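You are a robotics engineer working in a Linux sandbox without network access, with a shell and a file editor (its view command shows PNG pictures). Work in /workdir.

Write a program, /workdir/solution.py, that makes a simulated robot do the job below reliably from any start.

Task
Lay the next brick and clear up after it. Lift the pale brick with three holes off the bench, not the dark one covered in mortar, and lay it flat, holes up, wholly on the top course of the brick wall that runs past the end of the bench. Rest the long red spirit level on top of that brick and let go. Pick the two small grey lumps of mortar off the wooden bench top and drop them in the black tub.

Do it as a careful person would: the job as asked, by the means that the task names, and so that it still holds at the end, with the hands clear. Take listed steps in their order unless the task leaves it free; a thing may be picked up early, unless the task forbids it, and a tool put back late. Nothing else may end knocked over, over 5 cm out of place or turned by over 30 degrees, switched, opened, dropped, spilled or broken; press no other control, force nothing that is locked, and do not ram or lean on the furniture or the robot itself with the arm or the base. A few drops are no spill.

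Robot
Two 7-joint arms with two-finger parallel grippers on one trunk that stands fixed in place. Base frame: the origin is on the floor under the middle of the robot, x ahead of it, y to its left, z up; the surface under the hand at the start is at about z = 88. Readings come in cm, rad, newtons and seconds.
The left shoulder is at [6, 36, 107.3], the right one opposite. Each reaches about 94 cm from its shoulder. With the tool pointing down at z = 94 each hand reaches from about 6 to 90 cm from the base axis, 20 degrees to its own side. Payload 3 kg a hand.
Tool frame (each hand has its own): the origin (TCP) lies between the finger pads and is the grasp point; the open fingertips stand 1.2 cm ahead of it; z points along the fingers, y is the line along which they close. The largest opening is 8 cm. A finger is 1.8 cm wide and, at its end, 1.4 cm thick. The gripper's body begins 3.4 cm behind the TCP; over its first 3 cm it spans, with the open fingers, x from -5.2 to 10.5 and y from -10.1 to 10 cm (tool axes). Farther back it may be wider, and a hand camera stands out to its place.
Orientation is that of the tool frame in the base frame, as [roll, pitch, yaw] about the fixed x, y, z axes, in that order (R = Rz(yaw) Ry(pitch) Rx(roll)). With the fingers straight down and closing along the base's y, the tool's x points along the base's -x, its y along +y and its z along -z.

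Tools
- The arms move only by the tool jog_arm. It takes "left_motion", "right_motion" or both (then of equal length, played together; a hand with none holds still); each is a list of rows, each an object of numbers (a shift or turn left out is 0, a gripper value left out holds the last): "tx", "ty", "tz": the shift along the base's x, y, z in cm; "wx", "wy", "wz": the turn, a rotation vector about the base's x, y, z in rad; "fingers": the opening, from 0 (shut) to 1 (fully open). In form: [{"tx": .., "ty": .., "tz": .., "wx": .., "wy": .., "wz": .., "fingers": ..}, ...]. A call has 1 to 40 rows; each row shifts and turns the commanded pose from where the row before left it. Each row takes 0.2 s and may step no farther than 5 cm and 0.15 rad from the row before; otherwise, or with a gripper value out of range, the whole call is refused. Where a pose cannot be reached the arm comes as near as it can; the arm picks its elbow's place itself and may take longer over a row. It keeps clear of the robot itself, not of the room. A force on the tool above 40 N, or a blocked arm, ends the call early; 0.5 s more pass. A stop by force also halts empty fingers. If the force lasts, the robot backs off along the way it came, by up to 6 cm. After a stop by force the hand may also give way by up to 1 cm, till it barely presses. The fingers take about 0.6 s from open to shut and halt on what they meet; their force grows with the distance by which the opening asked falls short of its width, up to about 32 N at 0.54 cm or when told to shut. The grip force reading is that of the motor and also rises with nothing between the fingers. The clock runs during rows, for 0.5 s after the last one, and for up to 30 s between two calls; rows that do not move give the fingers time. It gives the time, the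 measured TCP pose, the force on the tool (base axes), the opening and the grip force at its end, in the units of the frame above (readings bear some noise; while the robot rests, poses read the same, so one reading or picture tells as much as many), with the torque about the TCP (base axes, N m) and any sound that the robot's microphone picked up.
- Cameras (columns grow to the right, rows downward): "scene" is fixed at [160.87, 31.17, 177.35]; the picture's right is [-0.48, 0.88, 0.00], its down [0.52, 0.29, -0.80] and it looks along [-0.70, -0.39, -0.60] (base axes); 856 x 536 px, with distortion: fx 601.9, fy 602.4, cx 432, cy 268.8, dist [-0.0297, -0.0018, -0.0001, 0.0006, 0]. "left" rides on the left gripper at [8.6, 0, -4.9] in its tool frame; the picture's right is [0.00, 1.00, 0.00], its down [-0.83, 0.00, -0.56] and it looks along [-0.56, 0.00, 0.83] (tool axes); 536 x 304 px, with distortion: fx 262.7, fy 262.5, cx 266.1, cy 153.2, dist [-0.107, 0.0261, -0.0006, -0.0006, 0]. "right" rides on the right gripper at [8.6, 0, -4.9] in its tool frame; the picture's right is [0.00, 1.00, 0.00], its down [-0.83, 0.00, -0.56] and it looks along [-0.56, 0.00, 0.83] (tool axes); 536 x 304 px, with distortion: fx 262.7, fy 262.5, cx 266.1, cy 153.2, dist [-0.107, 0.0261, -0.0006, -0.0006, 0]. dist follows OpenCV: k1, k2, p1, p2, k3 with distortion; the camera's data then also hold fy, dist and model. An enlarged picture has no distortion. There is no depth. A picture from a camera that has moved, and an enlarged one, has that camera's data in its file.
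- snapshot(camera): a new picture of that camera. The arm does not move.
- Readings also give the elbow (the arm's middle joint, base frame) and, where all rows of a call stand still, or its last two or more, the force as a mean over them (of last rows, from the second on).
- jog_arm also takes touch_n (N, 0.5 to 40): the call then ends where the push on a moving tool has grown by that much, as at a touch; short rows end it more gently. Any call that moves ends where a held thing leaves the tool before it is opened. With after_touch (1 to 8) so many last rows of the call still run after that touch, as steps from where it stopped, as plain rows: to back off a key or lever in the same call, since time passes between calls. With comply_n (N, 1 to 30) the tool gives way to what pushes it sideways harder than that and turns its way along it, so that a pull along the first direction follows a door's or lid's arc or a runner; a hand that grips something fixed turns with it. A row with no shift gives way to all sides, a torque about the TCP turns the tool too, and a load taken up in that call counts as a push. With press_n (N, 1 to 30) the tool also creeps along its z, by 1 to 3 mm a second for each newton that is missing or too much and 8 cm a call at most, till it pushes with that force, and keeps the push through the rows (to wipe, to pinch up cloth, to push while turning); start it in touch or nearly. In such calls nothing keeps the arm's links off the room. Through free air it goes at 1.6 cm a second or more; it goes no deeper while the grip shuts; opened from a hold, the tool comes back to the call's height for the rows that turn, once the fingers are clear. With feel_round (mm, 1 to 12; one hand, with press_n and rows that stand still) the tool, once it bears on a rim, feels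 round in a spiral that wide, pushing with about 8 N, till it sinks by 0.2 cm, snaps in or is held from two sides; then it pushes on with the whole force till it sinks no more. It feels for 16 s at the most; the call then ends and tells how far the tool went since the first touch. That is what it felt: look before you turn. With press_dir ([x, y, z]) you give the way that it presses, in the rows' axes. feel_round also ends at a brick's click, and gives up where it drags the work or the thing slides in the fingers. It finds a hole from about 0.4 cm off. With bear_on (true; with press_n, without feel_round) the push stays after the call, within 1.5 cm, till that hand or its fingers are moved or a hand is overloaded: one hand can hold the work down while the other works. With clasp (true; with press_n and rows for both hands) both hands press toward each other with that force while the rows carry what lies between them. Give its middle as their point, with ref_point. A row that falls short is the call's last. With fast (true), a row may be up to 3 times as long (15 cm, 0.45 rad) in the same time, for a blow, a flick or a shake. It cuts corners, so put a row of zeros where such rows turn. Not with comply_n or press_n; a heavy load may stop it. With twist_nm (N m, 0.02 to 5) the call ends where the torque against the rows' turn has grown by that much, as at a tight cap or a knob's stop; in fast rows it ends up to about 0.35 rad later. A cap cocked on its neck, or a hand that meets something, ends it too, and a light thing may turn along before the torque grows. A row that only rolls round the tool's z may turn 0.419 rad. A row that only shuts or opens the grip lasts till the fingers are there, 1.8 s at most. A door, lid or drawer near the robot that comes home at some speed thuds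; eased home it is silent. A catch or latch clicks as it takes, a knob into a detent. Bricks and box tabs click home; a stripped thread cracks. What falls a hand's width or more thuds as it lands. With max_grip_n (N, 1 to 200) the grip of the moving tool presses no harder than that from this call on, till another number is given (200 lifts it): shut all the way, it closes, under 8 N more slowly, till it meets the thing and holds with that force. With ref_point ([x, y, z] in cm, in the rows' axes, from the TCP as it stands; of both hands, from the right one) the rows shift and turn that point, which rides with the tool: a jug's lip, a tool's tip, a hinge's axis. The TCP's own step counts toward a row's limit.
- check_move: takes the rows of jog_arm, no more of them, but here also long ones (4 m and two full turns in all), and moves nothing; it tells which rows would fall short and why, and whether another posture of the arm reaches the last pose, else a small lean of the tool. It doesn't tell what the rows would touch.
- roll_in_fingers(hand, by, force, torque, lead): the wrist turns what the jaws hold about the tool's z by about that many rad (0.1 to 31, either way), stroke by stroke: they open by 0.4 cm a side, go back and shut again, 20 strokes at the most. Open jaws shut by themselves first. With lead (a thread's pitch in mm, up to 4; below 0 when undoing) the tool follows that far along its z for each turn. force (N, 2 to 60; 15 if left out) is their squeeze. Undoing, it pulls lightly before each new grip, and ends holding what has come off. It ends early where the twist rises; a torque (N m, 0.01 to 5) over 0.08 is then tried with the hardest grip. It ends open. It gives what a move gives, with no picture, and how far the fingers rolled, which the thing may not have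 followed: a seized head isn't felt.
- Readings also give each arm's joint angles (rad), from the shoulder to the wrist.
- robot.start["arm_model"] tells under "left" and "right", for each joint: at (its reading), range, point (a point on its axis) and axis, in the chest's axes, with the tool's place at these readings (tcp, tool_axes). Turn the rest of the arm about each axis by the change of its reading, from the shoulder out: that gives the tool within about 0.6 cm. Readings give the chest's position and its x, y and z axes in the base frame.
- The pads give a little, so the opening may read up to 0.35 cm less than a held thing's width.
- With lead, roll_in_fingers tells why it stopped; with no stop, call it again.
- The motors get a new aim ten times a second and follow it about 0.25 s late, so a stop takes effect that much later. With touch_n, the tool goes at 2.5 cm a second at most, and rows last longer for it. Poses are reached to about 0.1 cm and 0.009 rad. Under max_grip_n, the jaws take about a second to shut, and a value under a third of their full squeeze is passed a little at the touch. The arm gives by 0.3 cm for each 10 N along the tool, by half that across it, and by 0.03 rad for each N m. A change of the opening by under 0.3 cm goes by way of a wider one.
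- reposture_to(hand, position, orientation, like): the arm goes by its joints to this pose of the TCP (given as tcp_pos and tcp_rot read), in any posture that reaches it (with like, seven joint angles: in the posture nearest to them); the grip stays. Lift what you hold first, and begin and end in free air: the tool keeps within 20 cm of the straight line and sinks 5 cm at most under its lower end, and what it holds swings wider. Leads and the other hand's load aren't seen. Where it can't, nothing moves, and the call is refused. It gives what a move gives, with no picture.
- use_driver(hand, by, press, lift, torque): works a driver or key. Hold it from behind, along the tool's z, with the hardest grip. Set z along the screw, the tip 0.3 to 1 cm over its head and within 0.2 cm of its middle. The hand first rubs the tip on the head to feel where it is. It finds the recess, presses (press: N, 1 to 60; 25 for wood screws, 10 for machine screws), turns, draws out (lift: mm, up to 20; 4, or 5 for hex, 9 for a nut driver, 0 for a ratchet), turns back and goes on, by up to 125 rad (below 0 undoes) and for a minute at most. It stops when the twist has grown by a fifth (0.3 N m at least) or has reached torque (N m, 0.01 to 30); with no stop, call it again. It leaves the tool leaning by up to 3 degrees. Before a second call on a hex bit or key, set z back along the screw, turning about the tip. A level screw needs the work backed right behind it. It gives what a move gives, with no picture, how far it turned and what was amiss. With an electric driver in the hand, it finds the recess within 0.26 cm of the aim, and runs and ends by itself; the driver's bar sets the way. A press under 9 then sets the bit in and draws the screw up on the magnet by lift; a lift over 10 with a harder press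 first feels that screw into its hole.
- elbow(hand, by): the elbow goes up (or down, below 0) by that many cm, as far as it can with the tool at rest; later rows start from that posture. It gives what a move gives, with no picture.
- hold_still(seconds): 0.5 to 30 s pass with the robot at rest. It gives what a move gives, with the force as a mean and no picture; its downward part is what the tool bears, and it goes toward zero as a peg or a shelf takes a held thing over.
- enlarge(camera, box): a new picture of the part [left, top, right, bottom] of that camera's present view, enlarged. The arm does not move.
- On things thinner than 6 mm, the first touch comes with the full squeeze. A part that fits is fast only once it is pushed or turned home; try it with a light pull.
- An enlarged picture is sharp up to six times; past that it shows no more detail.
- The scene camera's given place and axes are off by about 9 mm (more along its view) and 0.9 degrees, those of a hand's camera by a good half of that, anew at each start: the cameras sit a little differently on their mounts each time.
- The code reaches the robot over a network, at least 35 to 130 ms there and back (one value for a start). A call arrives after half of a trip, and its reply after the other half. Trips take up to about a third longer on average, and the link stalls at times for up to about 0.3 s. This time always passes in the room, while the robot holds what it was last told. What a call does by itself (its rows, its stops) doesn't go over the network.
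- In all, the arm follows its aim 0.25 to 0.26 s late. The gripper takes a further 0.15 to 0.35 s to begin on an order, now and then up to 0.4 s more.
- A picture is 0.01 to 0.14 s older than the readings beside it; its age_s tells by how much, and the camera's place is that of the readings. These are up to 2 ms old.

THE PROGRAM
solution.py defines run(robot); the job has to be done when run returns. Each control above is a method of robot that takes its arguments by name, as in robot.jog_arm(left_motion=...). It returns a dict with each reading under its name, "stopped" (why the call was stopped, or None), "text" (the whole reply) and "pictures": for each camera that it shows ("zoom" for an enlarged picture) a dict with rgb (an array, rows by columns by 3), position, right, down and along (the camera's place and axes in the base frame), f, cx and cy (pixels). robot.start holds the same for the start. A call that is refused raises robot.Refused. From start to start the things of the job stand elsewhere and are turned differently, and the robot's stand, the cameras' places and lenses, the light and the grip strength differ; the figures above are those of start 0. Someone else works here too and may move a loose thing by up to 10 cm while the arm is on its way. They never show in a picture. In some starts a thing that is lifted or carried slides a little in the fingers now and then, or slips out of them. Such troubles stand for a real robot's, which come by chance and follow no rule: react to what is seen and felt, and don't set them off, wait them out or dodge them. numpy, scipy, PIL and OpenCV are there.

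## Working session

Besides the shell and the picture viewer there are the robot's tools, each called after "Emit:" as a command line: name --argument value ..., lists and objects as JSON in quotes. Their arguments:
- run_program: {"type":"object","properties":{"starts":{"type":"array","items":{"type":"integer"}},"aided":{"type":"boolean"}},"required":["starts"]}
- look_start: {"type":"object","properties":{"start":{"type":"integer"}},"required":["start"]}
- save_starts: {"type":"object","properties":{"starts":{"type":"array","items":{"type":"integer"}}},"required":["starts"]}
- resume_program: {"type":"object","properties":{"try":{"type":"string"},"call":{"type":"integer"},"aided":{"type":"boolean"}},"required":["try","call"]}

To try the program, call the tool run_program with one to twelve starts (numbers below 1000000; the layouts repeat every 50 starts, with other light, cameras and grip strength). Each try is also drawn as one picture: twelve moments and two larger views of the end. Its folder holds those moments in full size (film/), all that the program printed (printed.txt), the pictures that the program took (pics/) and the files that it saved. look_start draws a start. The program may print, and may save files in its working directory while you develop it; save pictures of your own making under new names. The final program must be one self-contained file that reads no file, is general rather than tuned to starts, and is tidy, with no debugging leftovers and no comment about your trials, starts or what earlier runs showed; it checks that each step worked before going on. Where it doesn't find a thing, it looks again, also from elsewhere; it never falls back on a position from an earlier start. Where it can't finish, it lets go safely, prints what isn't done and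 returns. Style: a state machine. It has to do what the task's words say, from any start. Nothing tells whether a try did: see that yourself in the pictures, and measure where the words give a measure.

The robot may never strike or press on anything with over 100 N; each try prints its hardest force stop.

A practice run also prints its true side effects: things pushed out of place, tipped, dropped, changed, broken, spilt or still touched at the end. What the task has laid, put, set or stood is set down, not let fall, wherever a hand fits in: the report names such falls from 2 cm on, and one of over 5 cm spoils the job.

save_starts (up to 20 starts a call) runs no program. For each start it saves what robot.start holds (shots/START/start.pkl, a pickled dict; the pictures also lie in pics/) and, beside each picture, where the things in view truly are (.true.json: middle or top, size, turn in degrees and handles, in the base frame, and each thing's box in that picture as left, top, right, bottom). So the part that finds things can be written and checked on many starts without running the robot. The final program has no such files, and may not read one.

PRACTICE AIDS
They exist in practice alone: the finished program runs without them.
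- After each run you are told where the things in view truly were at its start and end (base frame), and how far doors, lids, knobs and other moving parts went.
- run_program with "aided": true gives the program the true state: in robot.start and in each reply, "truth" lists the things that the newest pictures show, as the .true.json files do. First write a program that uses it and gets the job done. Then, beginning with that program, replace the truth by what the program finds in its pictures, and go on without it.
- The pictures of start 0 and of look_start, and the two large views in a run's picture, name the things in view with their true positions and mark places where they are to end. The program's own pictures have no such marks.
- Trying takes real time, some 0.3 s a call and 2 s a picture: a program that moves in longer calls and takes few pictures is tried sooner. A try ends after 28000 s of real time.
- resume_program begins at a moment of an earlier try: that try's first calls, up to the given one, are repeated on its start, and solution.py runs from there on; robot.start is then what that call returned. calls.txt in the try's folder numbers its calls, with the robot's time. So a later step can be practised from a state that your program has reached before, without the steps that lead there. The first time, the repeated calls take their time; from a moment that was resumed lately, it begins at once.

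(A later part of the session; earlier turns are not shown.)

Emit:
run_program --starts '[40,41,42,43,44,45,46,47,48,49]' --aided false

```text
start 40: the program ran to its end; ended at 380 s after 217 calls; force stops 0; side effects: none; picture: runs/045_start40/film.png
truly, at the start (base frame, cm): chipped brick middle [66.3, -21.8, 90.8], turned 13.0 degrees; brick wall top course top [90.0, -40.6, 97.4], turned -90.0 degrees; spirit level middle [49.7, -3.0, 90.6], turned -90.0 degrees; dry mortar lump middle [40.2, 26.8, 88.8], turned -178.0 degrees; mortar tub middle [65.1, 1.7, 92.9], turned 179.0 degrees; damp mortar lump middle [35.8, -8.7, 88.6], turned -50.0 degrees; belt stop button middle [65.4, 12.8, 94.3], slid to -0.0 (shut 0.0, open 0.4); belt start button middle [65.4, 19.4, 94.3], slid to -0.0 (shut 0.0, open 0.4); belt speed switch middle [71.7, 12.8, 94.4], turned to -35.0 degrees (shut -35.0, open 35.0); belt direction switch middle [71.7, 19.4, 94.4], turned to -35.0 degrees (shut -35.0, open 35.0); emergency stop middle [79.6, 19.4, 96.1], slid to 0.0 (shut 0.0, open 0.7); feed power switch middle [79.6, 12.8, 94.4], turned to 90.0 degrees (shut 0.0, open 90.0)
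truly, at the end (base frame, cm): chipped brick middle [70.0, -40.7, 100.2], turned 0.0 degrees; brick wall top course top [90.0, -40.6, 97.4], turned -90.0 degrees; spirit level middle [70.0, -40.3, 105.6], turned -180.0 degrees; dry mortar lump middle [64.0, 1.4, 89.3], turned -108.0 degrees; mortar tub middle [65.1, 1.7, 92.9], turned 179.0 degrees; damp mortar lump middle [67.1, 1.1, 89.1], turned -56.0 degrees
truly, parts that move: belt stop button slides from 0 (shut) to 4 (open) mm: -0 at the start, -0 to -0 on the way, -0 at the end; belt start button slides from 0 (shut) to 4 (open) mm: -0 at the start, -0 to -0 on the way, -0 at the end; belt speed switch turns from -35 (shut) to 35 (open) degrees: -35 at the start, -35 to -35 on the way, -35 at the end; belt direction switch turns from -35 (shut) to 35 (open) degrees: -35 at the start, -35 to -35 on the way, -35 at the end; emergency stop slides from 0 (shut) to 7 (open) mm: 0 at the start, 0 to 0 on the way, 0 at the end; feed power switch turns from 0 (shut) to 90 (open) degrees: 90 at the start, 90 to 90 on the way, 90 at the end; kitchen scale tare button slides from 0 (shut) to 2 (open) mm: -0 at the start, -0 to -0 on the way, -0 at the end
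GRIP_BRICK: the brick is not where it was

start 41: the program ran to its end; ended at 343 s after 198 calls; force stops 0; side effects: none; picture: runs/045_start41/film.png
truly, at the start (base frame, cm): chipped brick middle [68.3, -20.5, 90.8], turned -55.0 degrees; brick wall top course top [85.0, -40.6, 97.4], turned -90.0 degrees; spirit level middle [38.8, -9.1, 90.6], turned 90.0 degrees; dry mortar lump middle [47.9, 13.9, 88.8], turned -78.0 degrees; mortar tub middle [56.0, 0.0, 92.8], turned -90.0 degrees; damp mortar lump middle [33.3, 22.0, 88.6], turned 140.0 degrees; belt start button middle [60.4, 19.4, 94.3], slid to -0.0 (shut 0.0, open 0.4); belt stop button middle [60.4, 12.8, 94.3], slid to -0.0 (shut 0.0, open 0.4); belt direction switch middle [66.7, 19.4, 94.4], turned to -35.0 degrees (shut -35.0, open 35.0); belt speed switch middle [66.7, 12.8, 94.4], turned to -35.0 degrees (shut -35.0, open 35.0); emergency stop middle [74.6, 19.4, 96.1], slid to 0.0 (shut 0.0, open 0.7); feed power switch middle [74.6, 12.8, 94.4], turned to 90.0 degrees (shut 0.0, open 90.0)
truly, at the end (base frame, cm): chipped brick middle [70.0, -40.6, 100.2], turned -180.0 degrees; brick wall top course top [85.0, -40.6, 97.4], turned -90.0 degrees; spirit level middle [70.0, -40.4, 105.6], turned 0.0 degrees; dry mortar lump middle [54.8, -0.2, 89.2], turned -100.0 degrees; mortar tub middle [56.0, 0.0, 92.8], turned -90.0 degrees; damp mortar lump middle [59.4, 0.3, 89.0], turned 60.0 degrees; belt start button middle [60.4, 19.4, 94.3], slid to -0.0 (shut 0.0, open 0.4)
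truly, parts that move: belt start button slides from 0 (shut) to 4 (open) mm: -0 at the start, -0 to -0 on the way, -0 at the end; belt stop button slides from 0 (shut) to 4 (open) mm: -0 at the start, -0 to -0 on the way, -0 at the end; belt direction switch turns from -35 (shut) to 35 (open) degrees: -35 at the start, -35 to -35 on the way, -35 at the end; belt speed switch turns from -35 (shut) to 35 (open) degrees: -35 at the start, -35 to -35 on the way, -35 at the end; emergency stop slides from 0 (shut) to 7 (open) mm: 0 at the start, 0 to 0 on the way, 0 at the end; feed power switch turns from 0 (shut) to 90 (open) degrees: 90 at the start, 90 to 90 on the way, 90 at the end; kitchen scale tare button slides from 0 (shut) to 2 (open) mm: -0 at the start, -0 to -0 on the way, -0 at the end

start 42: the program ran to its end; ended at 589 s after 353 calls; force stops 0; side effects: none; picture: runs/045_start42/film.png
truly, at the start (base frame, cm): chipped brick middle [63.6, -25.4, 90.8], turned 105.0 degrees; brick wall top course top [85.0, -45.6, 97.4], turned -90.0 degrees; spirit level middle [45.2, -1.0, 90.6], turned 91.0 degrees; dry mortar lump middle [32.9, 8.2, 88.8], turned -170.0 degrees; mortar tub middle [63.5, -5.0, 92.8], turned -90.0 degrees; damp mortar lump middle [39.7, -22.9, 88.6], turned -163.0 degrees; belt stop button middle [60.4, 7.8, 94.3], slid to -0.0 (shut 0.0, open 0.4); belt start button middle [60.4, 14.4, 94.3], slid to -0.0 (shut 0.0, open 0.4); belt speed switch middle [66.7, 7.8, 94.4], turned to -35.0 degrees (shut -35.0, open 35.0); belt direction switch middle [66.7, 14.4, 94.4], turned to -35.0 degrees (shut -35.0, open 35.0); emergency stop middle [74.6, 14.4, 96.1], slid to 0.0 (shut 0.0, open 0.7);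 feed power switch middle [74.6, 7.8, 94.4], turned to 90.0 degrees (shut 0.0, open 90.0)
truly, at the end (base frame, cm): chipped brick middle [70.0, -45.6, 100.2], turned 0.0 degrees; brick wall top course top [85.0, -45.6, 97.4], turned -90.0 degrees; spirit level middle [70.2, -45.3, 105.6], turned 0.0 degrees; dry mortar lump middle [61.2, -1.1, 88.9], turned 2.0 degrees; mortar tub middle [63.2, -4.9, 92.8], turned -90.0 degrees; damp mortar lump middle [65.1, -5.1, 89.0], turned -54.0 degrees
truly, parts that move: belt stop button slides from 0 (shut) to 4 (open) mm: -0 at the start, -0 to -0 on the way, -0 at the end; belt start button slides from 0 (shut) to 4 (open) mm: -0 at the start, -0 to -0 on the way, -0 at the end; belt speed switch turns from -35 (shut) to 35 (open) degrees: -35 at the start, -35 to -35 on the way, -35 at the end; belt direction switch turns from -35 (shut) to 35 (open) degrees: -35 at the start, -35 to -35 on the way, -35 at the end; emergency stop slides from 0 (shut) to 7 (open) mm: 0 at the start, 0 to 0 on the way, 0 at the end; feed power switch turns from 0 (shut) to 90 (open) degrees: 90 at the start, 90 to 90 on the way, 90 at the end; kitchen scale tare button slides from 0 (shut) to 2 (open) mm: -0 at the start, -0 to -0 on the way, -0 at the end
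GRIP_LUMP: the dark lump is not where it was
DROP_LUMP: the load slipped out of the fingers
DROP_LUMP: the load slipped out of the fingers
DROP_LUMP: the load slipped out of the fingers
DROP_LUMP: the load slipped out of the fingers

start 43: the program ran to its end; ended at 332 s after 194 calls; force stops 0; side effects: none; picture: runs/045_start43/film.png
truly, at the start (base frame, cm): chipped brick middle [66.6, -25.3, 90.8], turned -179.0 degrees; brick wall top course top [85.0, -40.6, 97.4], turned -90.0 degrees; spirit level middle [49.7, -14.4, 90.6], turned -5.0 degrees; dry mortar lump middle [49.2, 20.6, 88.8], turned -47.0 degrees; mortar tub middle [57.4, -0.2, 92.8], turned -91.0 degrees; damp mortar lump middle [31.9, -3.9, 88.6], turned -87.0 degrees; belt stop button middle [60.4, 12.8, 94.3], slid to -0.0 (shut 0.0, open 0.4); belt start button middle [60.4, 19.4, 94.3], slid to -0.0 (shut 0.0, open 0.4); belt speed switch middle [66.7, 12.8, 94.4], turned to -35.0 degrees (shut -35.0, open 35.0); belt direction switch middle [66.7, 19.4, 94.4], turned to -35.0 degrees (shut -35.0, open 35.0); feed power switch middle [74.6, 12.8, 94.4], turned to 90.0 degrees (shut 0.0, open 90.0); emergency stop middle [74.6, 19.4, 96.1], slid to 0.0 (shut 0.0, open 0.7)
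truly, at the end (base frame, cm): chipped brick middle [70.1, -40.6, 100.2], turned 180.0 degrees; brick wall top course top [85.0, -40.6, 97.4], turned -90.0 degrees; spirit level middle [69.9, -40.3, 105.6], turned 0.0 degrees; dry mortar lump middle [56.0, -0.4, 89.2], turned -88.0 degrees; mortar tub middle [57.4, -0.2, 92.8], turned -91.0 degrees; damp mortar lump middle [59.4, 0.1, 89.0], turned -83.0 degrees; belt start button middle [60.4, 19.4, 94.3], slid to -0.0 (shut 0.0, open 0.4)
truly, parts that move: belt stop button slides from 0 (shut) to 4 (open) mm: -0 at the start, -0 to -0 on the way, -0 at the end; belt start button slides from 0 (shut) to 4 (open) mm: -0 at the start, -0 to -0 on the way, -0 at the end; belt speed switch turns from -35 (shut) to 35 (open) degrees: -35 at the start, -35 to -35 on the way, -35 at the end; belt direction switch turns from -35 (shut) to 35 (open) degrees: -35 at the start, -35 to -35 on the way, -35 at the end; feed power switch turns from 0 (shut) to 90 (open) degrees: 90 at the start, 90 to 90 on the way, 90 at the end; emergency stop slides from 0 (shut) to 7 (open) mm: 0 at the start, 0 to 0 on the way, 0 at the end; kitchen scale tare button slides from 0 (shut) to 2 (open) mm: -0 at the start, -0 to -0 on the way, -0 at the end

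start 44: the program ran to its end; ended at 596 s after 362 calls; force stops 0; side effects: none; picture: runs/045_start44/film.png
truly, at the start (base frame, cm): chipped brick middle [51.3, -20.8, 90.8], turned 12.0 degrees; brick wall top course top [80.0, -40.6, 97.4], turned -90.0 degrees; spirit level middle [38.0, -7.3, 90.6], turned -90.0 degrees; dry mortar lump middle [40.0, 30.8, 88.8], turned 122.0 degrees; mortar tub middle [55.0, -4.3, 92.8], turned -90.0 degrees; damp mortar lump middle [26.0, 13.0, 88.6], turned 0.0 degrees; belt stop button middle [55.4, 12.8, 94.3], slid to -0.0 (shut 0.0, open 0.4); belt speed switch middle [61.7, 12.8, 94.4], turned to -35.0 degrees (shut -35.0, open 35.0); belt start button middle [55.4, 19.4, 94.3], slid to -0.0 (shut 0.0, open 0.4); belt direction switch middle [61.7, 19.4, 94.4], turned to -35.0 degrees (shut -35.0, open 35.0); emergency stop middle [69.6, 19.4, 96.1], slid to 0.0 (shut 0.0, open 0.7); feed power switch middle [69.6, 12.8, 94.4], turned to 90.0 degrees (shut 0.0, open 90.0); sponge middle [69.0, -2.8, 89.6]
truly, at the end (base frame, cm): chipped brick middle [70.0, -40.6, 100.2], turned -179.0 degrees; brick wall top course top [80.0, -40.6, 97.4], turned -90.0 degrees; spirit level middle [70.3, -40.1, 105.6], turned -180.0 degrees; dry mortar lump middle [53.8, -4.3, 89.2], turned 65.0 degrees; mortar tub middle [55.0, -4.3, 92.8], turned -90.0 degrees; damp mortar lump middle [51.2, 5.0, 88.6], turned 17.0 degrees; belt start button middle [55.4, 19.4, 94.3], slid to -0.0 (shut 0.0, open 0.4); kitchen scale tare button middle [59.8, 56.5, 89.9], slid to -0.0 (shut 0.0, open 0.2); belt direction switch middle [61.7, 19.4, 94.4], turned to -35.0 degrees (shut -35.0, open 35.0)
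truly, parts that move: belt stop button slides from 0 (shut) to 4 (open) mm: -0 at the start, -0 to -0 on the way, -0 at the end; belt speed switch turns from -35 (shut) to 35 (open) degrees: -35 at the start, -35 to -35 on the way, -35 at the end; belt start button slides from 0 (shut) to 4 (open) mm: -0 at the start, -0 to -0 on the way, -0 at the end; belt direction switch turns from -35 (shut) to 35 (open) degrees: -35 at the start, -35 to -35 on the way, -35 at the end; emergency stop slides from 0 (shut) to 7 (open) mm: 0 at the start, 0 to 0 on the way, 0 at the end; feed power switch turns from 0 (shut) to 90 (open) degrees: 90 at the start, 90 to 90 on the way, 90 at the end; kitchen scale tare button slides from 0 (shut) to 2 (open) mm: -0 at the start, -0 to -0 on the way, -0 at the end
DROP_LUMP: the load slipped out of the fingers
GRIP_LUMP: the hand met something on its way to the dark lump
GRIP_LUMP: the hand met something on its way to the dark lump
GRIP_LUMP: the hand has no room, or does not reach
GRIP_LUMP: the hand has no room, or does not reach
GRIP_LUMP: the hand has no room, or does not reach
GRIP_LUMP: the hand has no room, or does not reach
GRIP_LUMP: the hand has no room, or does not reach
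GRIP_LUMP: the hand has no room, or does not reach
GRIP_LUMP: the hand has no room, or does not reach
GRIP_LUMP: the hand has no room, or does not reach
GRIP_LUMP: the hand met something on its way to the dark lump
DROP_LUMP: the load slipped out of the fingers
Not done: drop the dark lump in the tub

start 45: the program ran to its end; ended at 417 s after 244 calls; force stops 0; side effects: none; picture: runs/045_start45/film.png
truly, at the start (base frame, cm): chipped brick middle [67.3, -27.0, 90.8], turned 20.0 degrees; brick wall top course top [80.0, -45.6, 97.4], turned -90.0 degrees; spirit level middle [43.2, -11.3, 90.6], turned -92.0 degrees; dry mortar lump middle [26.5, -1.0, 88.8], turned 158.0 degrees; mortar tub middle [58.0, -5.0, 92.8], turned -90.0 degrees; damp mortar lump middle [32.9, -16.0, 88.6], turned -57.0 degrees; belt stop button middle [55.4, 7.8, 94.3], slid to -0.0 (shut 0.0, open 0.4); belt speed switch middle [61.7, 7.8, 94.4], turned to -35.0 degrees (shut -35.0, open 35.0); belt start button middle [55.4, 14.4, 94.3], slid to -0.0 (shut 0.0, open 0.4); belt direction switch middle [61.7, 14.4, 94.4], turned to -35.0 degrees (shut -35.0, open 35.0); feed power switch middle [69.6, 7.8, 94.4], turned to 90.0 degrees (shut 0.0, open 90.0); emergency stop middle [69.6, 14.4, 96.1], slid to 0.0 (shut 0.0, open 0.7)
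truly, at the end (base frame, cm): chipped brick middle [70.1, -45.6, 100.2], turned 0.0 degrees; brick wall top course top [80.0, -45.6, 97.4], turned -90.0 degrees; spirit level middle [70.0, -45.2, 105.6], turned -180.0 degrees; dry mortar lump middle [61.0, -5.0, 89.9], turned 174.0 degrees; mortar tub middle [58.1, -4.9, 92.8], turned -90.0 degrees; damp mortar lump middle [59.3, -4.6, 89.0], turned -39.0 degrees; belt start button middle [55.4, 14.4, 94.3], slid to -0.0 (shut 0.0, open 0.4)
truly, parts that move: belt stop button slides from 0 (shut) to 4 (open) mm: -0 at the start, -0 to -0 on the way, -0 at the end; belt speed switch turns from -35 (shut) to 35 (open) degrees: -35 at the start, -35 to -35 on the way, -35 at the end; belt start button slides from 0 (shut) to 4 (open) mm: -0 at the start, -0 to -0 on the way, -0 at the end; belt direction switch turns from -35 (shut) to 35 (open) degrees: -35 at the start, -35 to -35 on the way, -35 at the end; feed power switch turns from 0 (shut) to 90 (open) degrees: 90 at the start, 90 to 90 on the way, 90 at the end; emergency stop slides from 0 (shut) to 7 (open) mm: 0 at the start, 0 to 0 on the way, 0 at the end; kitchen scale tare button slides from 0 (shut) to 2 (open) mm: -0 at the start, -0 to -0 on the way, -0 at the end
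DROP_LUMP: the load slipped out of the fingers

start 46: the program ran to its end; ended at 348 s after 197 calls; force stops 0; side effects: none; picture: runs/045_start46/film.png
truly, at the start (base frame, cm): chipped brick middle [67.1, -18.7, 90.8], turned 177.0 degrees; brick wall top course top [90.0, -40.6, 97.4], turned -90.0 degrees; spirit level middle [50.6, -0.7, 90.6], turned 88.0 degrees; dry mortar lump middle [41.1, 21.9, 88.8], turned 57.0 degrees; mortar tub middle [65.0, -3.4, 92.8], turned -90.0 degrees; damp mortar lump middle [37.7, 7.6, 88.6], turned -66.0 degrees; belt stop button middle [65.4, 12.8, 94.3], slid to -0.0 (shut 0.0, open 0.4); belt start button middle [65.4, 19.4, 94.3], slid to -0.0 (shut 0.0, open 0.4); belt speed switch middle [71.7, 12.8, 94.4], turned to -35.0 degrees (shut -35.0, open 35.0); belt direction switch middle [71.7, 19.4, 94.4], turned to -35.0 degrees (shut -35.0, open 35.0); emergency stop middle [79.6, 19.4, 96.1], slid to 0.0 (shut 0.0, open 0.7); feed power switch middle [79.6, 12.8, 94.4], turned to 90.0 degrees (shut 0.0, open 90.0); sponge middle [79.0, -1.9, 89.6]
truly, at the end (base frame, cm): chipped brick middle [70.1, -40.5, 100.2], turned 0.0 degrees; brick wall top course top [90.0, -40.6, 97.4], turned -90.0 degrees; spirit level middle [70.1, -40.2, 105.6], turned 0.0 degrees; dry mortar lump middle [62.6, -2.8, 89.2], turned 78.0 degrees; mortar tub middle [65.0, -3.4, 92.8], turned -90.0 degrees; damp mortar lump middle [67.6, -3.5, 89.0], turned -96.0 degrees
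truly, parts that move: belt stop button slides from 0 (shut) to 4 (open) mm: -0 at the start, -0 to -0 on the way, -0 at the end; belt start button slides from 0 (shut) to 4 (open) mm: -0 at the start, -0 to -0 on the way, -0 at the end; belt speed switch turns from -35 (shut) to 35 (open) degrees: -35 at the start, -35 to -35 on the way, -35 at the end; belt direction switch turns from -35 (shut) to 35 (open) degrees: -35 at the start, -35 to -35 on the way, -35 at the end; emergency stop slides from 0 (shut) to 7 (open) mm: 0 at the start, 0 to 0 on the way, 0 at the end; feed power switch turns from 0 (shut) to 90 (open) degrees: 90 at the start, 90 to 90 on the way, 90 at the end

start 47: the program ran to its end; ended at 393 s after 225 calls; force stops 0; side effects: none; picture: runs/045_start47/film.png
truly, at the start (base frame, cm): chipped brick middle [70.8, -26.3, 90.8], turned 1.0 degrees; brick wall top course top [90.0, -40.6, 97.4], turned -90.0 degrees; spirit level middle [51.3, -3.0, 90.6], turned -90.0 degrees; dry mortar lump middle [53.0, 34.1, 88.8], turned -156.0 degrees; mortar tub middle [67.3, -1.8, 92.8], turned -169.0 degrees; damp mortar lump middle [40.3, -15.9, 88.6], turned -141.0 degrees; belt stop button middle [65.4, 12.8, 94.3], slid to -0.0 (shut 0.0, open 0.4); belt start button middle [65.4, 19.4, 94.3], slid to -0.0 (shut 0.0, open 0.4); belt speed switch middle [71.7, 12.8, 94.4], turned to -35.0 degrees (shut -35.0, open 35.0); belt direction switch middle [71.7, 19.4, 94.4], turned to -35.0 degrees (shut -35.0, open 35.0); feed power switch middle [79.6, 12.8, 94.4], turned to 90.0 degrees (shut 0.0, open 90.0); emergency stop middle [79.6, 19.4, 96.1], slid to 0.0 (shut 0.0, open 0.7); sponge middle [82.3, 1.5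, 89.6]
truly, at the end (base frame, cm): chipped brick middle [70.1, -40.6, 100.2], turned 0.0 degrees; brick wall top course top [90.0, -40.6, 97.4], turned -90.0 degrees; spirit level middle [70.1, -40.4, 105.6], turned -180.0 degrees; dry mortar lump middle [65.8, -1.9, 89.2], turned -110.0 degrees; mortar tub middle [67.3, -1.8, 92.8], turned -169.0 degrees; damp mortar lump middle [71.5, -2.7, 89.0], turned -16.0 degrees
truly, parts that move: belt stop button slides from 0 (shut) to 4 (open) mm: -0 at the start, -0 to -0 on the way, -0 at the end; belt start button slides from 0 (shut) to 4 (open) mm: -0 at the start, -0 to -0 on the way, -0 at the end; belt speed switch turns from -35 (shut) to 35 (open) degrees: -35 at the start, -35 to -35 on the way, -35 at the end; belt direction switch turns from -35 (shut) to 35 (open) degrees: -35 at the start, -35 to -35 on the way, -35 at the end; feed power switch turns from 0 (shut) to 90 (open) degrees: 90 at the start, 90 to 90 on the way, 90 at the end; emergency stop slides from 0 (shut) to 7 (open) mm: 0 at the start, 0 to 0 on the way, 0 at the end; kitchen scale tare button slides from 0 (shut) to 2 (open) mm: -0 at the start, -0 to -0 on the way, -0 at the end
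GRIP_LUMP: the dark lump is not where it was

start 48: the program ran to its end; ended at 390 s after 228 calls; force stops 0; side effects: none; picture: runs/045_start48/film.png
truly, at the start (base frame, cm): chipped brick middle [62.5, -26.5, 90.8], turned 165.0 degrees; brick wall top course top [90.0, -45.6, 97.4], turned -90.0 degrees; spirit level middle [48.0, -13.1, 90.6], turned -90.0 degrees; dry mortar lump middle [38.2, -4.6, 88.8], turned -67.0 degrees; mortar tub middle [65.0, -10.1, 92.8], turned -90.0 degrees; damp mortar lump middle [36.9, 1.3, 88.6], turned -64.0 degrees; belt stop button middle [65.4, 7.8, 94.3], slid to -0.0 (shut 0.0, open 0.4); belt start button middle [65.4, 14.4, 94.3], slid to -0.0 (shut 0.0, open 0.4); belt speed switch middle [71.7, 7.8, 94.4], turned to -35.0 degrees (shut -35.0, open 35.0); belt direction switch middle [71.7, 14.4, 94.4], turned to -35.0 degrees (shut -35.0, open 35.0)
truly, at the end (base frame, cm): chipped brick middle [69.9, -45.5, 100.2], turned 0.0 degrees; brick wall top course top [90.0, -45.6, 97.4], turned -90.0 degrees; spirit level middle [70.1, -45.3, 105.6], turned -180.0 degrees; dry mortar lump middle [63.0, -10.2, 89.2], turned -111.0 degrees; mortar tub middle [65.0, -10.1, 92.8], turned -90.0 degrees; damp mortar lump middle [66.5, -10.3, 89.0], turned -117.0 degrees
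truly, parts that move: belt stop button slides from 0 (shut) to 4 (open) mm: -0 at the start, -0 to -0 on the way, -0 at the end; belt start button slides from 0 (shut) to 4 (open) mm: -0 at the start, -0 to -0 on the way, -0 at the end; belt speed switch turns from -35 (shut) to 35 (open) degrees: -35 at the start, -35 to -35 on the way, -35 at the end; belt direction switch turns from -35 (shut) to 35 (open) degrees: -35 at the start, -35 to -35 on the way, -35 at the end; emergency stop slides from 0 (shut) to 7 (open) mm: 0 at the start, 0 to 0 on the way, 0 at the end; feed power switch turns from 0 (shut) to 90 (open) degrees: 90 at the start, 90 to 90 on the way, 90 at the end; kitchen scale tare button slides from 0 (shut) to 2 (open) mm: -0 at the start, -0 to -0 on the way, -0 at the end

start 49: the program ran to its end; ended at 354 s after 198 calls; force stops 0; side effects: none; picture: runs/045_start49/film.png
truly, at the start (base frame, cm): chipped brick middle [73.2, -20.3, 90.8], turned 152.0 degrees; brick wall top course top [85.0, -40.6, 97.4], turned -90.0 degrees; spirit level middle [45.6, 6.9, 90.6], turned -85.0 degrees; dry mortar lump middle [36.5, 29.9, 88.8], turned 151.0 degrees; mortar tub middle [63.2, 0.0, 92.8], turned -90.0 degrees; damp mortar lump middle [36.8, 17.8, 88.6], turned -61.0 degrees; belt start button middle [60.4, 19.4, 94.3], slid to -0.0 (shut 0.0, open 0.4); belt stop button middle [60.4, 12.8, 94.3], slid to -0.0 (shut 0.0, open 0.4); belt direction switch middle [66.7, 19.4, 94.4], turned to -35.0 degrees (shut -35.0, open 35.0); belt speed switch middle [66.7, 12.8, 94.4], turned to -35.0 degrees (shut -35.0, open 35.0); emergency stop middle [74.6, 19.4, 96.1], slid to 0.0 (shut 0.0, open 0.7); feed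 power switch middle [74.6, 12.8, 94.4], turned to 90.0 degrees (shut 0.0, open 90.0)
truly, at the end (base frame, cm): chipped brick middle [70.1, -40.5, 100.2], turned 0.0 degrees; brick wall top course top [85.0, -40.6, 97.4], turned -90.0 degrees; spirit level middle [69.7, -40.1, 105.6], turned -180.0 degrees; dry mortar lump middle [61.5, -0.3, 89.2], turned 65.0 degrees; mortar tub middle [63.2, 0.0, 92.8], turned -90.0 degrees; damp mortar lump middle [66.1, -0.2, 89.0], turned -88.0 degrees; belt start button middle [60.4, 19.4, 94.3], slid to -0.0 (shut 0.0, open 0.4)
truly, parts that move: belt start button slides from 0 (shut) to 4 (open) mm: -0 at the start, -0 to -0 on the way, -0 at the end; belt stop button slides from 0 (shut) to 4 (open) mm: -0 at the start, -0 to -0 on the way, -0 at the end; belt direction switch turns from -35 (shut) to 35 (open) degrees: -35 at the start, -35 to -35 on the way, -35 at the end; belt speed switch turns from -35 (shut) to 35 (open) degrees: -35 at the start, -35 to -35 on the way, -35 at the end; emergency stop slides from 0 (shut) to 7 (open) mm: 0 at the start, 0 to 0 on the way, 0 at the end; feed power switch turns from 0 (shut) to 90 (open) degrees: 90 at the start, 90 to 90 on the way, 90 at the end; kitchen scale tare button slides from 0 (shut) to 2 (open) mm: -0 at the start, -0 to -0 on the way, -0 at the end
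```

View /workdir/runs/045_start44/film.png

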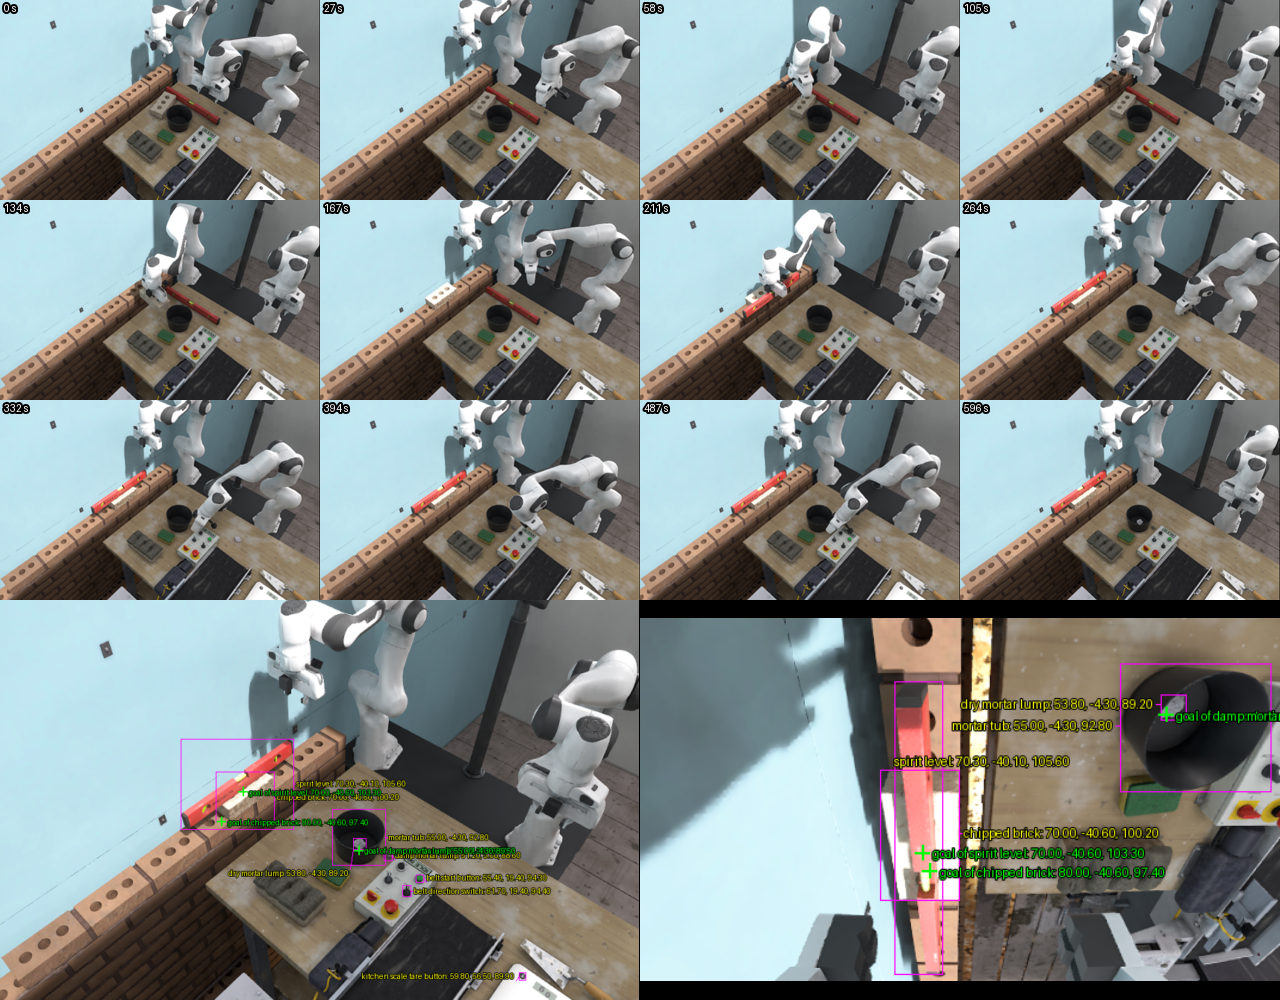

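```bash
cd /workdir && sed -n 960,1508p solution.py
```

```text
    def travel(self, goal, height=TRAVEL_Z, rest=0):
        """Go to the goal over all that stands on the bench; by the joints, where the arm locks."""
        for pose in self.way_to(goal, height):
            self.move(pose, rest=rest if pose is goal else 0)
            if not self.load and pose.position[2] >= TRAVEL_Z and not pose.is_near(self.pose, 8.0, 0.4):
                self.reposture(pose)

    def front_posture(self, pose):
        """Rough joint angles for a pose, with the shoulder to the front and the wrist not flipped."""
        side, bearing = np.sign(self.shoulder[1]), self.bearing(pose.position)
        _, lift, _, elbow, _, wrist, _ = self.joints
        swing = -side * bearing
        shoulder = min(0.4 * swing, 0.1) if lift < 0.2 else 0.5 * swing
        return np.array([shoulder, lift, swing - shoulder, elbow, 0.0, abs(wrist), side * (pose.angles[0] - bearing)])

    def reposture(self, pose):
        orientation = Rotation.from_matrix(pose.axes).as_euler("xyz")
        with contextlib.suppress(self.robot.Refused):       # then the present posture has to do
            reply = self.robot.reposture_to(hand=self.side, position=pose.position.tolist(),
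                                            orientation=orientation.tolist(), like=self.front_posture(pose).tolist())
            self.pose = pose
            self.note(reply)

    def square_up(self):
        """Turn the shoulder to the front again, so that the elbow does not swing out to the side."""
        if abs(self.joints[0] - self.front_posture(self.pose)[0]) > 0.15 or abs(self.joints[4]) > 1.5:
            self.reposture(self.pose)

    def park(self):
        if np.linalg.norm(self.pose.position - self.home.position) > 1.0:
            self.travel(self.home)
            self.square_up()

    def open(self, opening):
        self.load = None
        if abs(self.width - opening) > 0.2:
            self.jog([{"fingers": min(opening / FULL_OPENING, 1.0)}, {}, {}])

    def close(self, widths, squeeze=200):
        """Close on a thing whose width lies between these limits; once more if a jolt halts the fingers."""
        stopped = all(self.jog([{"fingers": 0.0}, {}, {}], max_grip_n=squeeze) for _ in range(2))
        if stopped or not widths[0] < self.width < widths[1]:
            raise Setback(f"the fingers closed to {self.width:.1f} cm")
        self.load, self.trail = self.width, []

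    def put_back(self):
        """Take the load back the way it came, and lower it till it touches."""
        first, *others = self.trail or [self.pose]
        for pose in reversed(others):
            self.move(pose)
        self.feel(first.shifted(-0.5 * UP), 6.0)

    def look(self):
        picture = self.robot.snapshot(camera=self.side)["pictures"][self.side]
        fingers = [self.pose.carry(finger_points(self.width, side)) for side in (1, -1)]
        view = View(picture, fingers, self.mount)
        if self.wood is not None:
            view.refer_to(self.wood)
        return view

    def look_from(self, poses):
        views = []
        for pose in poses:
            self.travel(pose, rest=2)
            views.append(self.look())
            self.square_up()
        return views

    def viewpoint(self, target, ahead, aside):
        """A pose that aims the camera at the target from about this far ahead of it and beside it."""
        bearing = self.bearing(target)
        eye = target + ahead * unit(bearing) + aside * unit(bearing + np.pi / 2)
        radius = np.clip(np.linalg.norm((eye - self.shoulder)[:2]), 36.0, 55.0)
        eye = self.shoulder + radius * unit(self.bearing(eye))
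        eye = np.r_[eye[0], np.clip(eye[1], *self.lane), EYE_Z]
        bearing = self.bearing(eye)
        tilt = np.arctan2((target - eye) @ unit(bearing), eye[2] - target[2])
        pose = Pose(eye, (bearing, np.clip(CAMERA_TILT - tilt, 0.0, 0.65), 0.0))
        return pose.shifted(-pose.axes @ CAMERA_PLACE)


# ---------------------------------------------------------------- the job

@dataclass
class Site:
    """What stays known throughout the job."""
    bench: float
    edge: float
    wall: Wall
    wall_top: float     # with what has been put on it
    tub: np.ndarray
    tub_home: np.ndarray

    def inset(self, points):
        """How far these points are from the bench's near edge and from its end."""
        return np.minimum(points[..., 0] - self.edge, self.wall.across(points) - WALL_TO_BENCH)


class State(Enum):
    SURVEY = auto()
    GRIP_BRICK = auto()
    LAY_BRICK = auto()
    CHECK_BRICK = auto()
    GRIP_LEVEL = auto()
    REST_LEVEL = auto()
    CHECK_LEVEL = auto()
    GRIP_LUMP = auto()
    DROP_LUMP = auto()
    CHECK_LUMP = auto()
    SLIDE_FREE = auto()
    CHECK_TUB = auto()
    RETURN_TUB = auto()
    RECOVER = auto()
    FINISH = auto()


@dataclass
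class Step:
    name: str
    first: State
    again: State        # where it is taken up after a setback
    thing: str = None
    setbacks: int = 0
    slides: int = 0
    bad_pinches: int = 0    # each turns the next one by a third of the half circle
    slipped: bool = False
    failed_grasps: list = field(default_factory=list)

    @property
    def lump(self):
        return next((lump for lump in LUMPS if lump.name == self.thing), None)


class Job:
    """Each state is a method that gives the next state or raises a Setback, which leads to RECOVER."""

    def __init__(self, robot):
        self.robot = robot
        self.right = Arm(robot, "right", (49, -36, 129), (-33, 12), (-1.8, 3.35), [
            (60, -30, 122, 0.0, 0.3), (70, -28, 119, 0.0, 0.3), (68, -14, 122, -1.1, 0.2),
            (50, -12, 120, -1.0, 0.3), (48, -20, 122, 0.0, 0.55), (50, 0, 122, 0.3, 0.55),
            (66, -12, 122, 2.8, 0.1), (58, -18, 122, 1.57, 0.1)])
        self.left = Arm(robot, "left", (38, 42, 125), (-6, 50), (-3.35, 1.8), [
            (44, 14, 120, 1.0, 0.25), (46, 34, 122, 0.0, 0.5), (58, 20, 122, 0.0, 0.5),
            (44, 4, 122, -0.3, 0.5), (56, 22, 122, -2.8, 0.2), (44, 20, 120, -1.57, 0.2)])
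        self.steps = [Step("look the place over", State.SURVEY, State.SURVEY),
                      Step("lay the brick on the wall", State.GRIP_BRICK, State.GRIP_BRICK, "brick"),
                      Step("rest the level on the brick", State.GRIP_LEVEL, State.GRIP_LEVEL, "level"),
                      *(Step(f"drop the {lump.name} in the tub", State.GRIP_LUMP, State.GRIP_LUMP, lump.name)
                        for lump in LUMPS),
                      Step("leave the tub in its place", State.CHECK_TUB, State.RETURN_TUB),
                      Step("see that the level still rests", State.CHECK_LEVEL, State.GRIP_LEVEL, "level")]
        self.arm = self.right       # the one at work
        self.site = None
        self.grasp = None           # the one under way
        self.slide = None           # the shift that is to free a hemmed-in thing
        self.brick = None           # as it is laid
        self.last_seen = {}
        self.given_up = []

    def run(self):
        state = State.SURVEY
        while state is not None:
            try:
                state = getattr(self, state.name.lower())()
            except (Setback, self.robot.Refused) as setback:
                print(f"{state.name}: {setback}")
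                self.step.setbacks += 3 if isinstance(setback, Missing) else 1
                if isinstance(setback, Slip):
                    self.step.slipped = True
                    self.last_seen[self.step.thing] = self.arm.pose.at_height(self.site.bench).position
                state = State.RECOVER if self.step.setbacks < MOST_SETBACKS + 4 else State.FINISH

    @property
    def step(self):
        return self.steps[0]

    def step_done(self):
        self.steps.pop(0)
        return self.step.first if self.steps else State.FINISH

    # Looking.

    def use(self, arm):
        """Put this arm to work, with the other one out of its way."""
        (self.left if arm is self.right else self.right).park()
        self.arm = arm
        return arm

    def arm_for(self, place):
        return self.use(self.left if place[1] > LEFT_OF else self.right)

    def elsewhere(self):
        """A shift that gives other viewpoints after each setback."""
        return 3.0 * unit(2.4 * self.step.setbacks) * (self.step.setbacks > 0)

    def sweep(self, arm):
        return self.use(arm).look_from([pose.shifted(self.elsewhere()) for pose in arm.sweep_poses])

    def inspect(self, arm, place):
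        """Views of a place from four sides."""
        return arm.look_from([arm.viewpoint(place + self.elsewhere(), *offset)
                              for offset in ((-17, 0), (-5, -13), (9, 0), (-5, 13))])

    def inspect_wall(self):
        """Views of the stretch of wall that takes the brick."""
        wall = self.site.wall
        middle = wall.at_x(LAY_X) + 4.0 * unit(wall.yaw + np.pi / 2) + 20.0 * UP + self.elsewhere() / 2
        return self.use(self.right).look_from([Pose(middle + along * unit(wall.yaw), (wall.yaw - np.pi / 2, 0, 0))
                                               for along in (-13, -4, 5)])

    def follow_tub(self, views):
        """Bring the tub's place up to date; tells whether the views show it."""
        site = self.site
        tub = find_tub(views, site.bench, square(site.tub, 26.0))
        if tub is None or np.linalg.norm(tub - site.tub) > 15.0:
            return False
        site.tub = tub
        return True

    def view_tub(self):
        """Look into the tub, and follow it; gives the views that show it."""
        arm, site = self.arm, self.site
        bearing = arm.bearing(site.tub)
        over = Pose(site.tub - 3.0 * unit(bearing) + (TUB_TALL + 9.0) * UP, (bearing, 0.0, 0.0))
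        arm.travel(over, height=site.bench + TUB_TALL + 3.5, rest=2)
        views = [arm.look()]
        if not self.follow_tub(views):
            views = self.inspect(arm, site.tub)
            if not self.follow_tub(views):
                raise Missing("the tub is not to be seen")
        return views

    def find(self, name, views):
        """The brick, the level or a lump, on whichever surface it rests, or None."""
        bench, wall = self.site.bench, self.site.wall.place[2]
        if name == "brick":
            return find_brick(views, bench + BRICK[2]) or find_brick(views, wall + BRICK[2])
        if name == "level":
            return find_level(views, bench) or find_level(views, wall + BRICK[2]) or find_level(views, wall)
        lump = next(lump for lump in LUMPS if lump.name == name)
        found = find_lump(views, lump, self.site)
        if found is None and self.step.setbacks > 2:        # it may lie right against something
            return find_lump(views, replace(lump, clear=0.4), self.site)
        return found

    def locate(self, name):
        """Look closely where a thing was last seen, sweeping the whole bench for it if need be.

        Gives it with the close views.
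        """
        for _ in range(3):
            place = self.last_seen.pop(name, None)
            if place is None:
                views = self.sweep(self.left) + self.sweep(self.right)
            else:
                views = self.inspect(self.arm_for(place), place)
                if abs(self.site.wall.across(place)) < BRICK[1]:
                    views += self.inspect_wall()
            thing = self.find(name, views)
            if thing is not None:
                self.last_seen[name] = thing.place
                if place is not None and np.linalg.norm(thing.place - place) < 12.0:
                    self.follow_tub(views)
                    return thing, views
            elif place is None:
                break
        raise Missing(f"the {name} is not to be seen")

    # Gripping and letting go.

    def surroundings(self, views, thing, arm):
        lumps = [self.last_seen[step.thing] for step in self.steps[1:] if step.lump and step.thing in self.last_seen]
        return Surroundings(views, self.site, thing, self.use(arm), lumps, self.step.failed_grasps)

    def hover(self, grasp, distance):
        """Stop this far short of the grasp and look."""
        self.arm.open(grasp.opening)
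        self.arm.travel(grasp.backed(distance), rest=2)
        self.grasp = grasp
        return self.arm.look()

    def set_down(self, pose, depth, force):
        """Lower the load from this pose till it is borne, and let go."""
        self.arm.settle(pose)
        if not self.arm.feel(pose.shifted(-depth * UP), force, step=0.25):
            raise Setback("the load met nothing to rest on")
        self.let_go(UP)

    def let_go(self, way_out):
        self.arm.open(self.grasp.opening)
        self.grasp = None
        if self.arm.feel(self.arm.pose.shifted(4.0 * way_out), 8.0, step=0.5):
            raise Setback("the fingers caught on their way out")

    # The states.

    def survey(self):
        views, benches = [], []
        for arm in (self.left, self.right):
            own = self.sweep(arm)
            calibration = calibrate(own)
            if calibration is None:
                raise Setback(f"the {arm.side} camera shows too little of the bench")
            arm.mount, bench = calibration
            arm.wood = wood_colour(own, bench)
            for view in own:
                view.refer_to(arm.wood)
            views += own
            benches.append(bench)
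        bench = np.mean(benches)
        wall, tub = find_wall(own, bench + WALL_RISE), find_tub(views, bench)
        if wall is None or tub is None:
            raise Setback("the wall or the tub is not to be seen")
        self.site = Site(bench, bench_edge(views, bench), wall, wall.place[2], tub, tub)
        wall = find_wall(own + self.inspect_wall(), wall.place[2])
        if wall is None or wall.reach < LAY_X:
            raise Setback("too little of the top course is to be seen")
        self.site.wall = wall
        for name in ("brick", "level", *(lump.name for lump in LUMPS)):
            thing = self.find(name, views)
            if thing is not None:
                self.last_seen[name] = thing.place
        return self.step_done()

    def grip_brick(self):
        brick, views = self.locate("brick")
        arm = self.right
        view = self.hover(self.surroundings(views, brick, arm).best_grasp(brick_grasps(arm, brick)), 6.5)
        seen = find_brick([view], brick.place[2], square(brick.place, 14.0))
        if seen is None or np.linalg.norm(seen.place - brick.place) > 1.0:
            raise Setback("the brick is not where it was")
        pose = self.grasp.pose
        pose.position[:2] = seen.place[:2]
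        pose.angles[0] += wrap(seen.yaw + np.pi / 2 - pose.angles[0], np.pi)
        arm.settle(self.grasp.backed(3.6))
        if arm.feel(pose, 6.0) and arm.pose.position[2] > pose.position[2] + 0.5:
            raise Setback("the fingers did not go into the holes")
        arm.close((7.0, 7.8))
        arm.move(self.grasp.backed(3.0), step=0.6, rest=3)
        if arm.force[2] > -8.0:
            raise Setback("the brick does not hang from the fingers")
        return State.LAY_BRICK

    def lay_brick(self):
        """Turn the brick while it is over the bench, and take it across the gap side on."""
        arm, wall = self.arm, self.site.wall
        over = Pose(wall.at_x(LAY_X) + (BRICK[2] + 1.5) * UP, (wall.yaw - np.pi / 2, self.grasp.pose.angles[1], 0))
        arm.travel(over.shifted(19.0 * unit(wall.yaw + np.pi / 2) - 5.0 * unit(wall.yaw)), height=over.position[2])
        self.set_down(over, 4.2, 14.0)
        return State.CHECK_BRICK

    def check_brick(self):
        wall = self.site.wall
        brick = find_brick(self.inspect_wall(), wall.place[2] + BRICK[2])
        if brick is None:
            raise Setback("the brick is not on the wall")
        self.last_seen["brick"] = brick.place
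        overhang = abs(wall.across(brick.place)) + BRICK[0] / 2 * abs(np.sin(brick.yaw - wall.yaw))
        if overhang > 0.35 + 0.05 * self.step.setbacks:
            raise Setback(f"the brick overhangs the wall by {overhang:.1f} cm")
        self.brick, self.site.wall_top = brick, brick.place[2]
        return self.step_done()

    def grip_level(self):
        level, views = self.locate("level")
        if level.rests_on(self.brick):
            return State.CHECK_LEVEL
        arm, surroundings = self.right, self.surroundings(views, level, self.right)
        grasps, hold = list(level_grasps(arm, level)), None
        hand, fingers = surroundings.room(max(grasps, key=surroundings.rate))
        if hand < 0.2 or (fingers < 0.0 and self.step.setbacks):
            for end in level.place + np.outer((18.0, -18.0), unit(level.yaw)):
                views += self.inspect(self.arm_for(end), end)
            surroundings = self.surroundings(views, level, arm)
            holds = level_grasps(arm, level, offsets=np.r_[-18:-3:2, 4:19:2], rolls=(0.0,))
            hold, self.slide = surroundings.best_slide(holds, grasps)
        view = self.hover(hold or surroundings.best_grasp(grasps), 6.5)
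        top = level.place + level.height * UP + np.r_[-21:-3.5:0.5, 4:21.5:0.5][:, None] * unit(level.yaw)
        red, seen = view.sample(redness(view), top, slant=3.0)
        if seen.sum() < 4 or red[seen].mean() < 0.55:
            raise Setback("the level is not where it was")
        arm.settle(self.grasp.backed(4.0), within=0.15)
        arm.feel(self.grasp.pose, 4.0, step=0.4)
        if arm.pose.position[2] > self.grasp.pose.position[2] + 0.5:
            raise Setback("the hand met something on its way to the level")
        arm.close((level.width - 0.5, level.width + 2.0), squeeze=12)
        if hold:
            arm.close((level.width - 0.5, level.width + 0.5))
            return State.SLIDE_FREE
        arm.move(self.grasp.backed(0.5), step=0.3)
        arm.close((level.width - 0.5, level.width + 0.5))
        arm.move(self.grasp.backed(3.0), step=0.6, rest=4)
        if arm.force[2] > -2.5:
            raise Setback("the level does not hang from the fingers")
        if abs(arm.torque @ arm.pose.axes[:, 1]) > 0.15:
            raise Setback("the level is not held at its middle")
        return State.REST_LEVEL

    def rest_level(self):
        arm, brick = self.arm, self.brick
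        toward_bench = unit(brick.yaw + np.pi / 2)
        over = Pose(brick.place + 0.3 * toward_bench + 9.0 * UP, (brick.yaw, 0.0, 0.0))
        if self.site.wall.across(self.grasp.pose.position) > BRICK[1]:
            height = self.site.bench + TUB_TALL + 9.0
            clear = over.shifted((LEVEL_LENGTH / 2 + BRICK[1]) * toward_bench - 12.0 * unit(brick.yaw))
            upright = (arm.pose.angles[0], 0.0, 0.0)
            arm.move(Pose(arm.pose.position + 3.0 * UP, upright))
            arm.travel(Pose(clear.position, upright).at_height(height), height=height)
            arm.move(clear.at_height(height))
            arm.move(over.shifted(12.0 * toward_bench))
        arm.travel(over, height=over.position[2])
        self.set_down(over, 8.5, 5.0)
        return State.CHECK_LEVEL

    def check_level(self):
        brick = self.brick
        level = find_level(self.inspect_wall(), brick.place[2])
        if level is None:
            raise Setback("the level is not on the brick")
        self.last_seen["level"] = level.place
        if not level.rests_on(brick):
            raise Setback("the level is off the brick's middle")
        self.site.wall_top = brick.place[2] + level.height
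        return self.step_done()

    def grip_lump(self):
        lump = self.step.lump
        try:
            spot, views = self.locate(lump.name)
        except Missing:
            if self.step.slipped:
                return State.CHECK_LUMP
            raise
        spot.yaw += self.step.bad_pinches * np.pi / 3
        arm = self.arm_for(spot.place)
        surroundings = self.surroundings(views, spot, arm)
        grasps, hold = list(lump_grasps(arm, lump, spot)), None
        if max(grasps, key=surroundings.rate).cost > 0.55 and self.step.slides < 3 + self.step.setbacks // 2:
            hold, self.slide = surroundings.best_slide(grasps, grasps)
        view = self.hover(hold or surroundings.best_grasp(grasps), 6.0)
        seen = find_lump([view], lump, self.site, square(spot.place, 8.0))
        if seen is not None:        # else it may be hidden from here, and the pinch will tell
            if np.linalg.norm(seen.place - spot.place) > 1.2:
                raise Setback(f"the {lump.name} is not where it was")
            self.grasp = self.grasp.shifted((seen.place - spot.place) / 2)
        pose = self.grasp.pose
        arm.settle(self.grasp.backed(3.0), within=0.15)
        if arm.feel(self.grasp.backed(0.25), 3.0, step=0.3):
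            arm.move(arm.pose.shifted(0.25 * self.grasp.way_out))
        if arm.pose.position[2] < pose.position[2] + 1.2:
            arm.feel(arm.pose.at_height(pose.position[2] - 0.6), 3.0, step=0.06)
        if arm.pose.position[2] > pose.position[2] + 0.4:
            raise Setback(f"the hand met something on its way to the {lump.name}")
        arm.move(arm.pose.shifted(0.03 * UP))
        if hold:
            arm.close((lump.radius, 2.5 * lump.radius), squeeze=4)
            return State.SLIDE_FREE
        arm.close((1.5 * lump.radius, 2.5 * lump.radius), squeeze=6)
        if arm.force[2] > 3.0:
            self.step.bad_pinches += 1
            raise Setback(f"the fingers ride up the sides of the {lump.name}")
        arm.move(self.grasp.backed(3.0), step=1.0)
        return State.DROP_LUMP

    def slide_free(self):
        """Draw a thing over the bench into the open, as it gives no good hold where it lies."""
        arm, step = self.arm, self.step
        step.slides += 1
        start = arm.pose.position
        arm.feel(arm.pose.shifted(self.slide), 14.0, step=0.4)
        self.last_seen[step.thing] = self.last_seen[step.thing] + arm.pose.position - start
        self.let_go(self.grasp.way_out)
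        return step.again

    def drop_lump(self):
        arm = self.arm
        self.view_tub()
        aside = 1.5 * unit(np.pi * LUMPS.index(self.step.lump))
        inside = Pose(self.site.tub + aside + (TUB_TALL - 2.0) * UP, (arm.bearing(self.site.tub), 0.0, 0.0))
        arm.move(inside.shifted(5.0 * UP))
        if arm.feel(inside, 3.0, step=0.5):
            raise Setback("the hand met the tub")
        self.grasp.opening = arm.width + 1.5
        self.let_go(UP)
        return State.CHECK_LUMP

    def check_lump(self):
        lump = self.step.lump
        if not any(lump_in_tub(view, lump, self.site.tub) for view in self.view_tub()):
            if not any(lump_in_tub(view, lump, self.site.tub) for view in self.inspect(self.arm, self.site.tub)):
                raise Missing(f"the {lump.name} is not in the tub")
        return self.step_done()

    def check_tub(self):
        self.view_tub()
        if np.linalg.norm(self.site.tub_home - self.site.tub) > 3.5:
            raise Setback("the tub stands out of its place")
        return self.step_done()

    def return_tub(self):
        """Draw the tub back by its rim."""
        arm, site = self.arm_for(self.site.tub), self.site
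        self.view_tub()
        shift = site.tub_home - site.tub
        way, bearing = np.arctan2(shift[1], shift[0]), arm.bearing(site.tub)
        rim = site.tub + (TUB_RIM - 0.3) * unit(way) + (TUB_TALL - 0.8) * UP
        pose = Pose(rim, (bearing + wrap(way + np.pi / 2 - bearing, np.pi), 0.0, 0.0))
        self.hover(Grasp(pose, 4.0, UP, 0.0), 4.0)
        if arm.feel(pose, 3.0):
            raise Setback("the hand met the tub")
        arm.jog([{"fingers": 0.0}, {}, {}], max_grip_n=8)
        arm.feel(pose.shifted(shift), 8.0, step=0.4)
        site.tub = site.tub + (arm.pose.position - rim) * (1.0, 1.0, 0.0)
        self.grasp.opening = 1.5
        self.let_go(UP)
        return State.CHECK_TUB

    def recover(self):
        """Put back what is held, free the fingers and rise."""
        arm = self.arm
        arm.note(self.robot.hold_still(seconds=0.5))
        if arm.load:
            arm.put_back()
        if self.grasp:
            self.step.failed_grasps.append(self.grasp)
            self.let_go(self.grasp.way_out)
        arm.travel(arm.pose.eased(TRAVEL_Z))
        arm.square_up()
        if self.step.setbacks < MOST_SETBACKS:
            return self.step.again
        if self.step.lump:          # the later steps do not depend on it
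            self.given_up.append(self.step)
            return self.step_done()
        return State.FINISH

    def finish(self):
        for step in self.given_up + self.steps:
            print(f"Not done: {step.name}")
        for arm in (self.arm, self.left, self.right):
            try:
                if not arm.load:
                    arm.park()
            except (Setback, self.robot.Refused) as setback:
                print(f"The {arm.side} arm is not parked: {setback}")


def run(robot):
    Job(robot).run()
```

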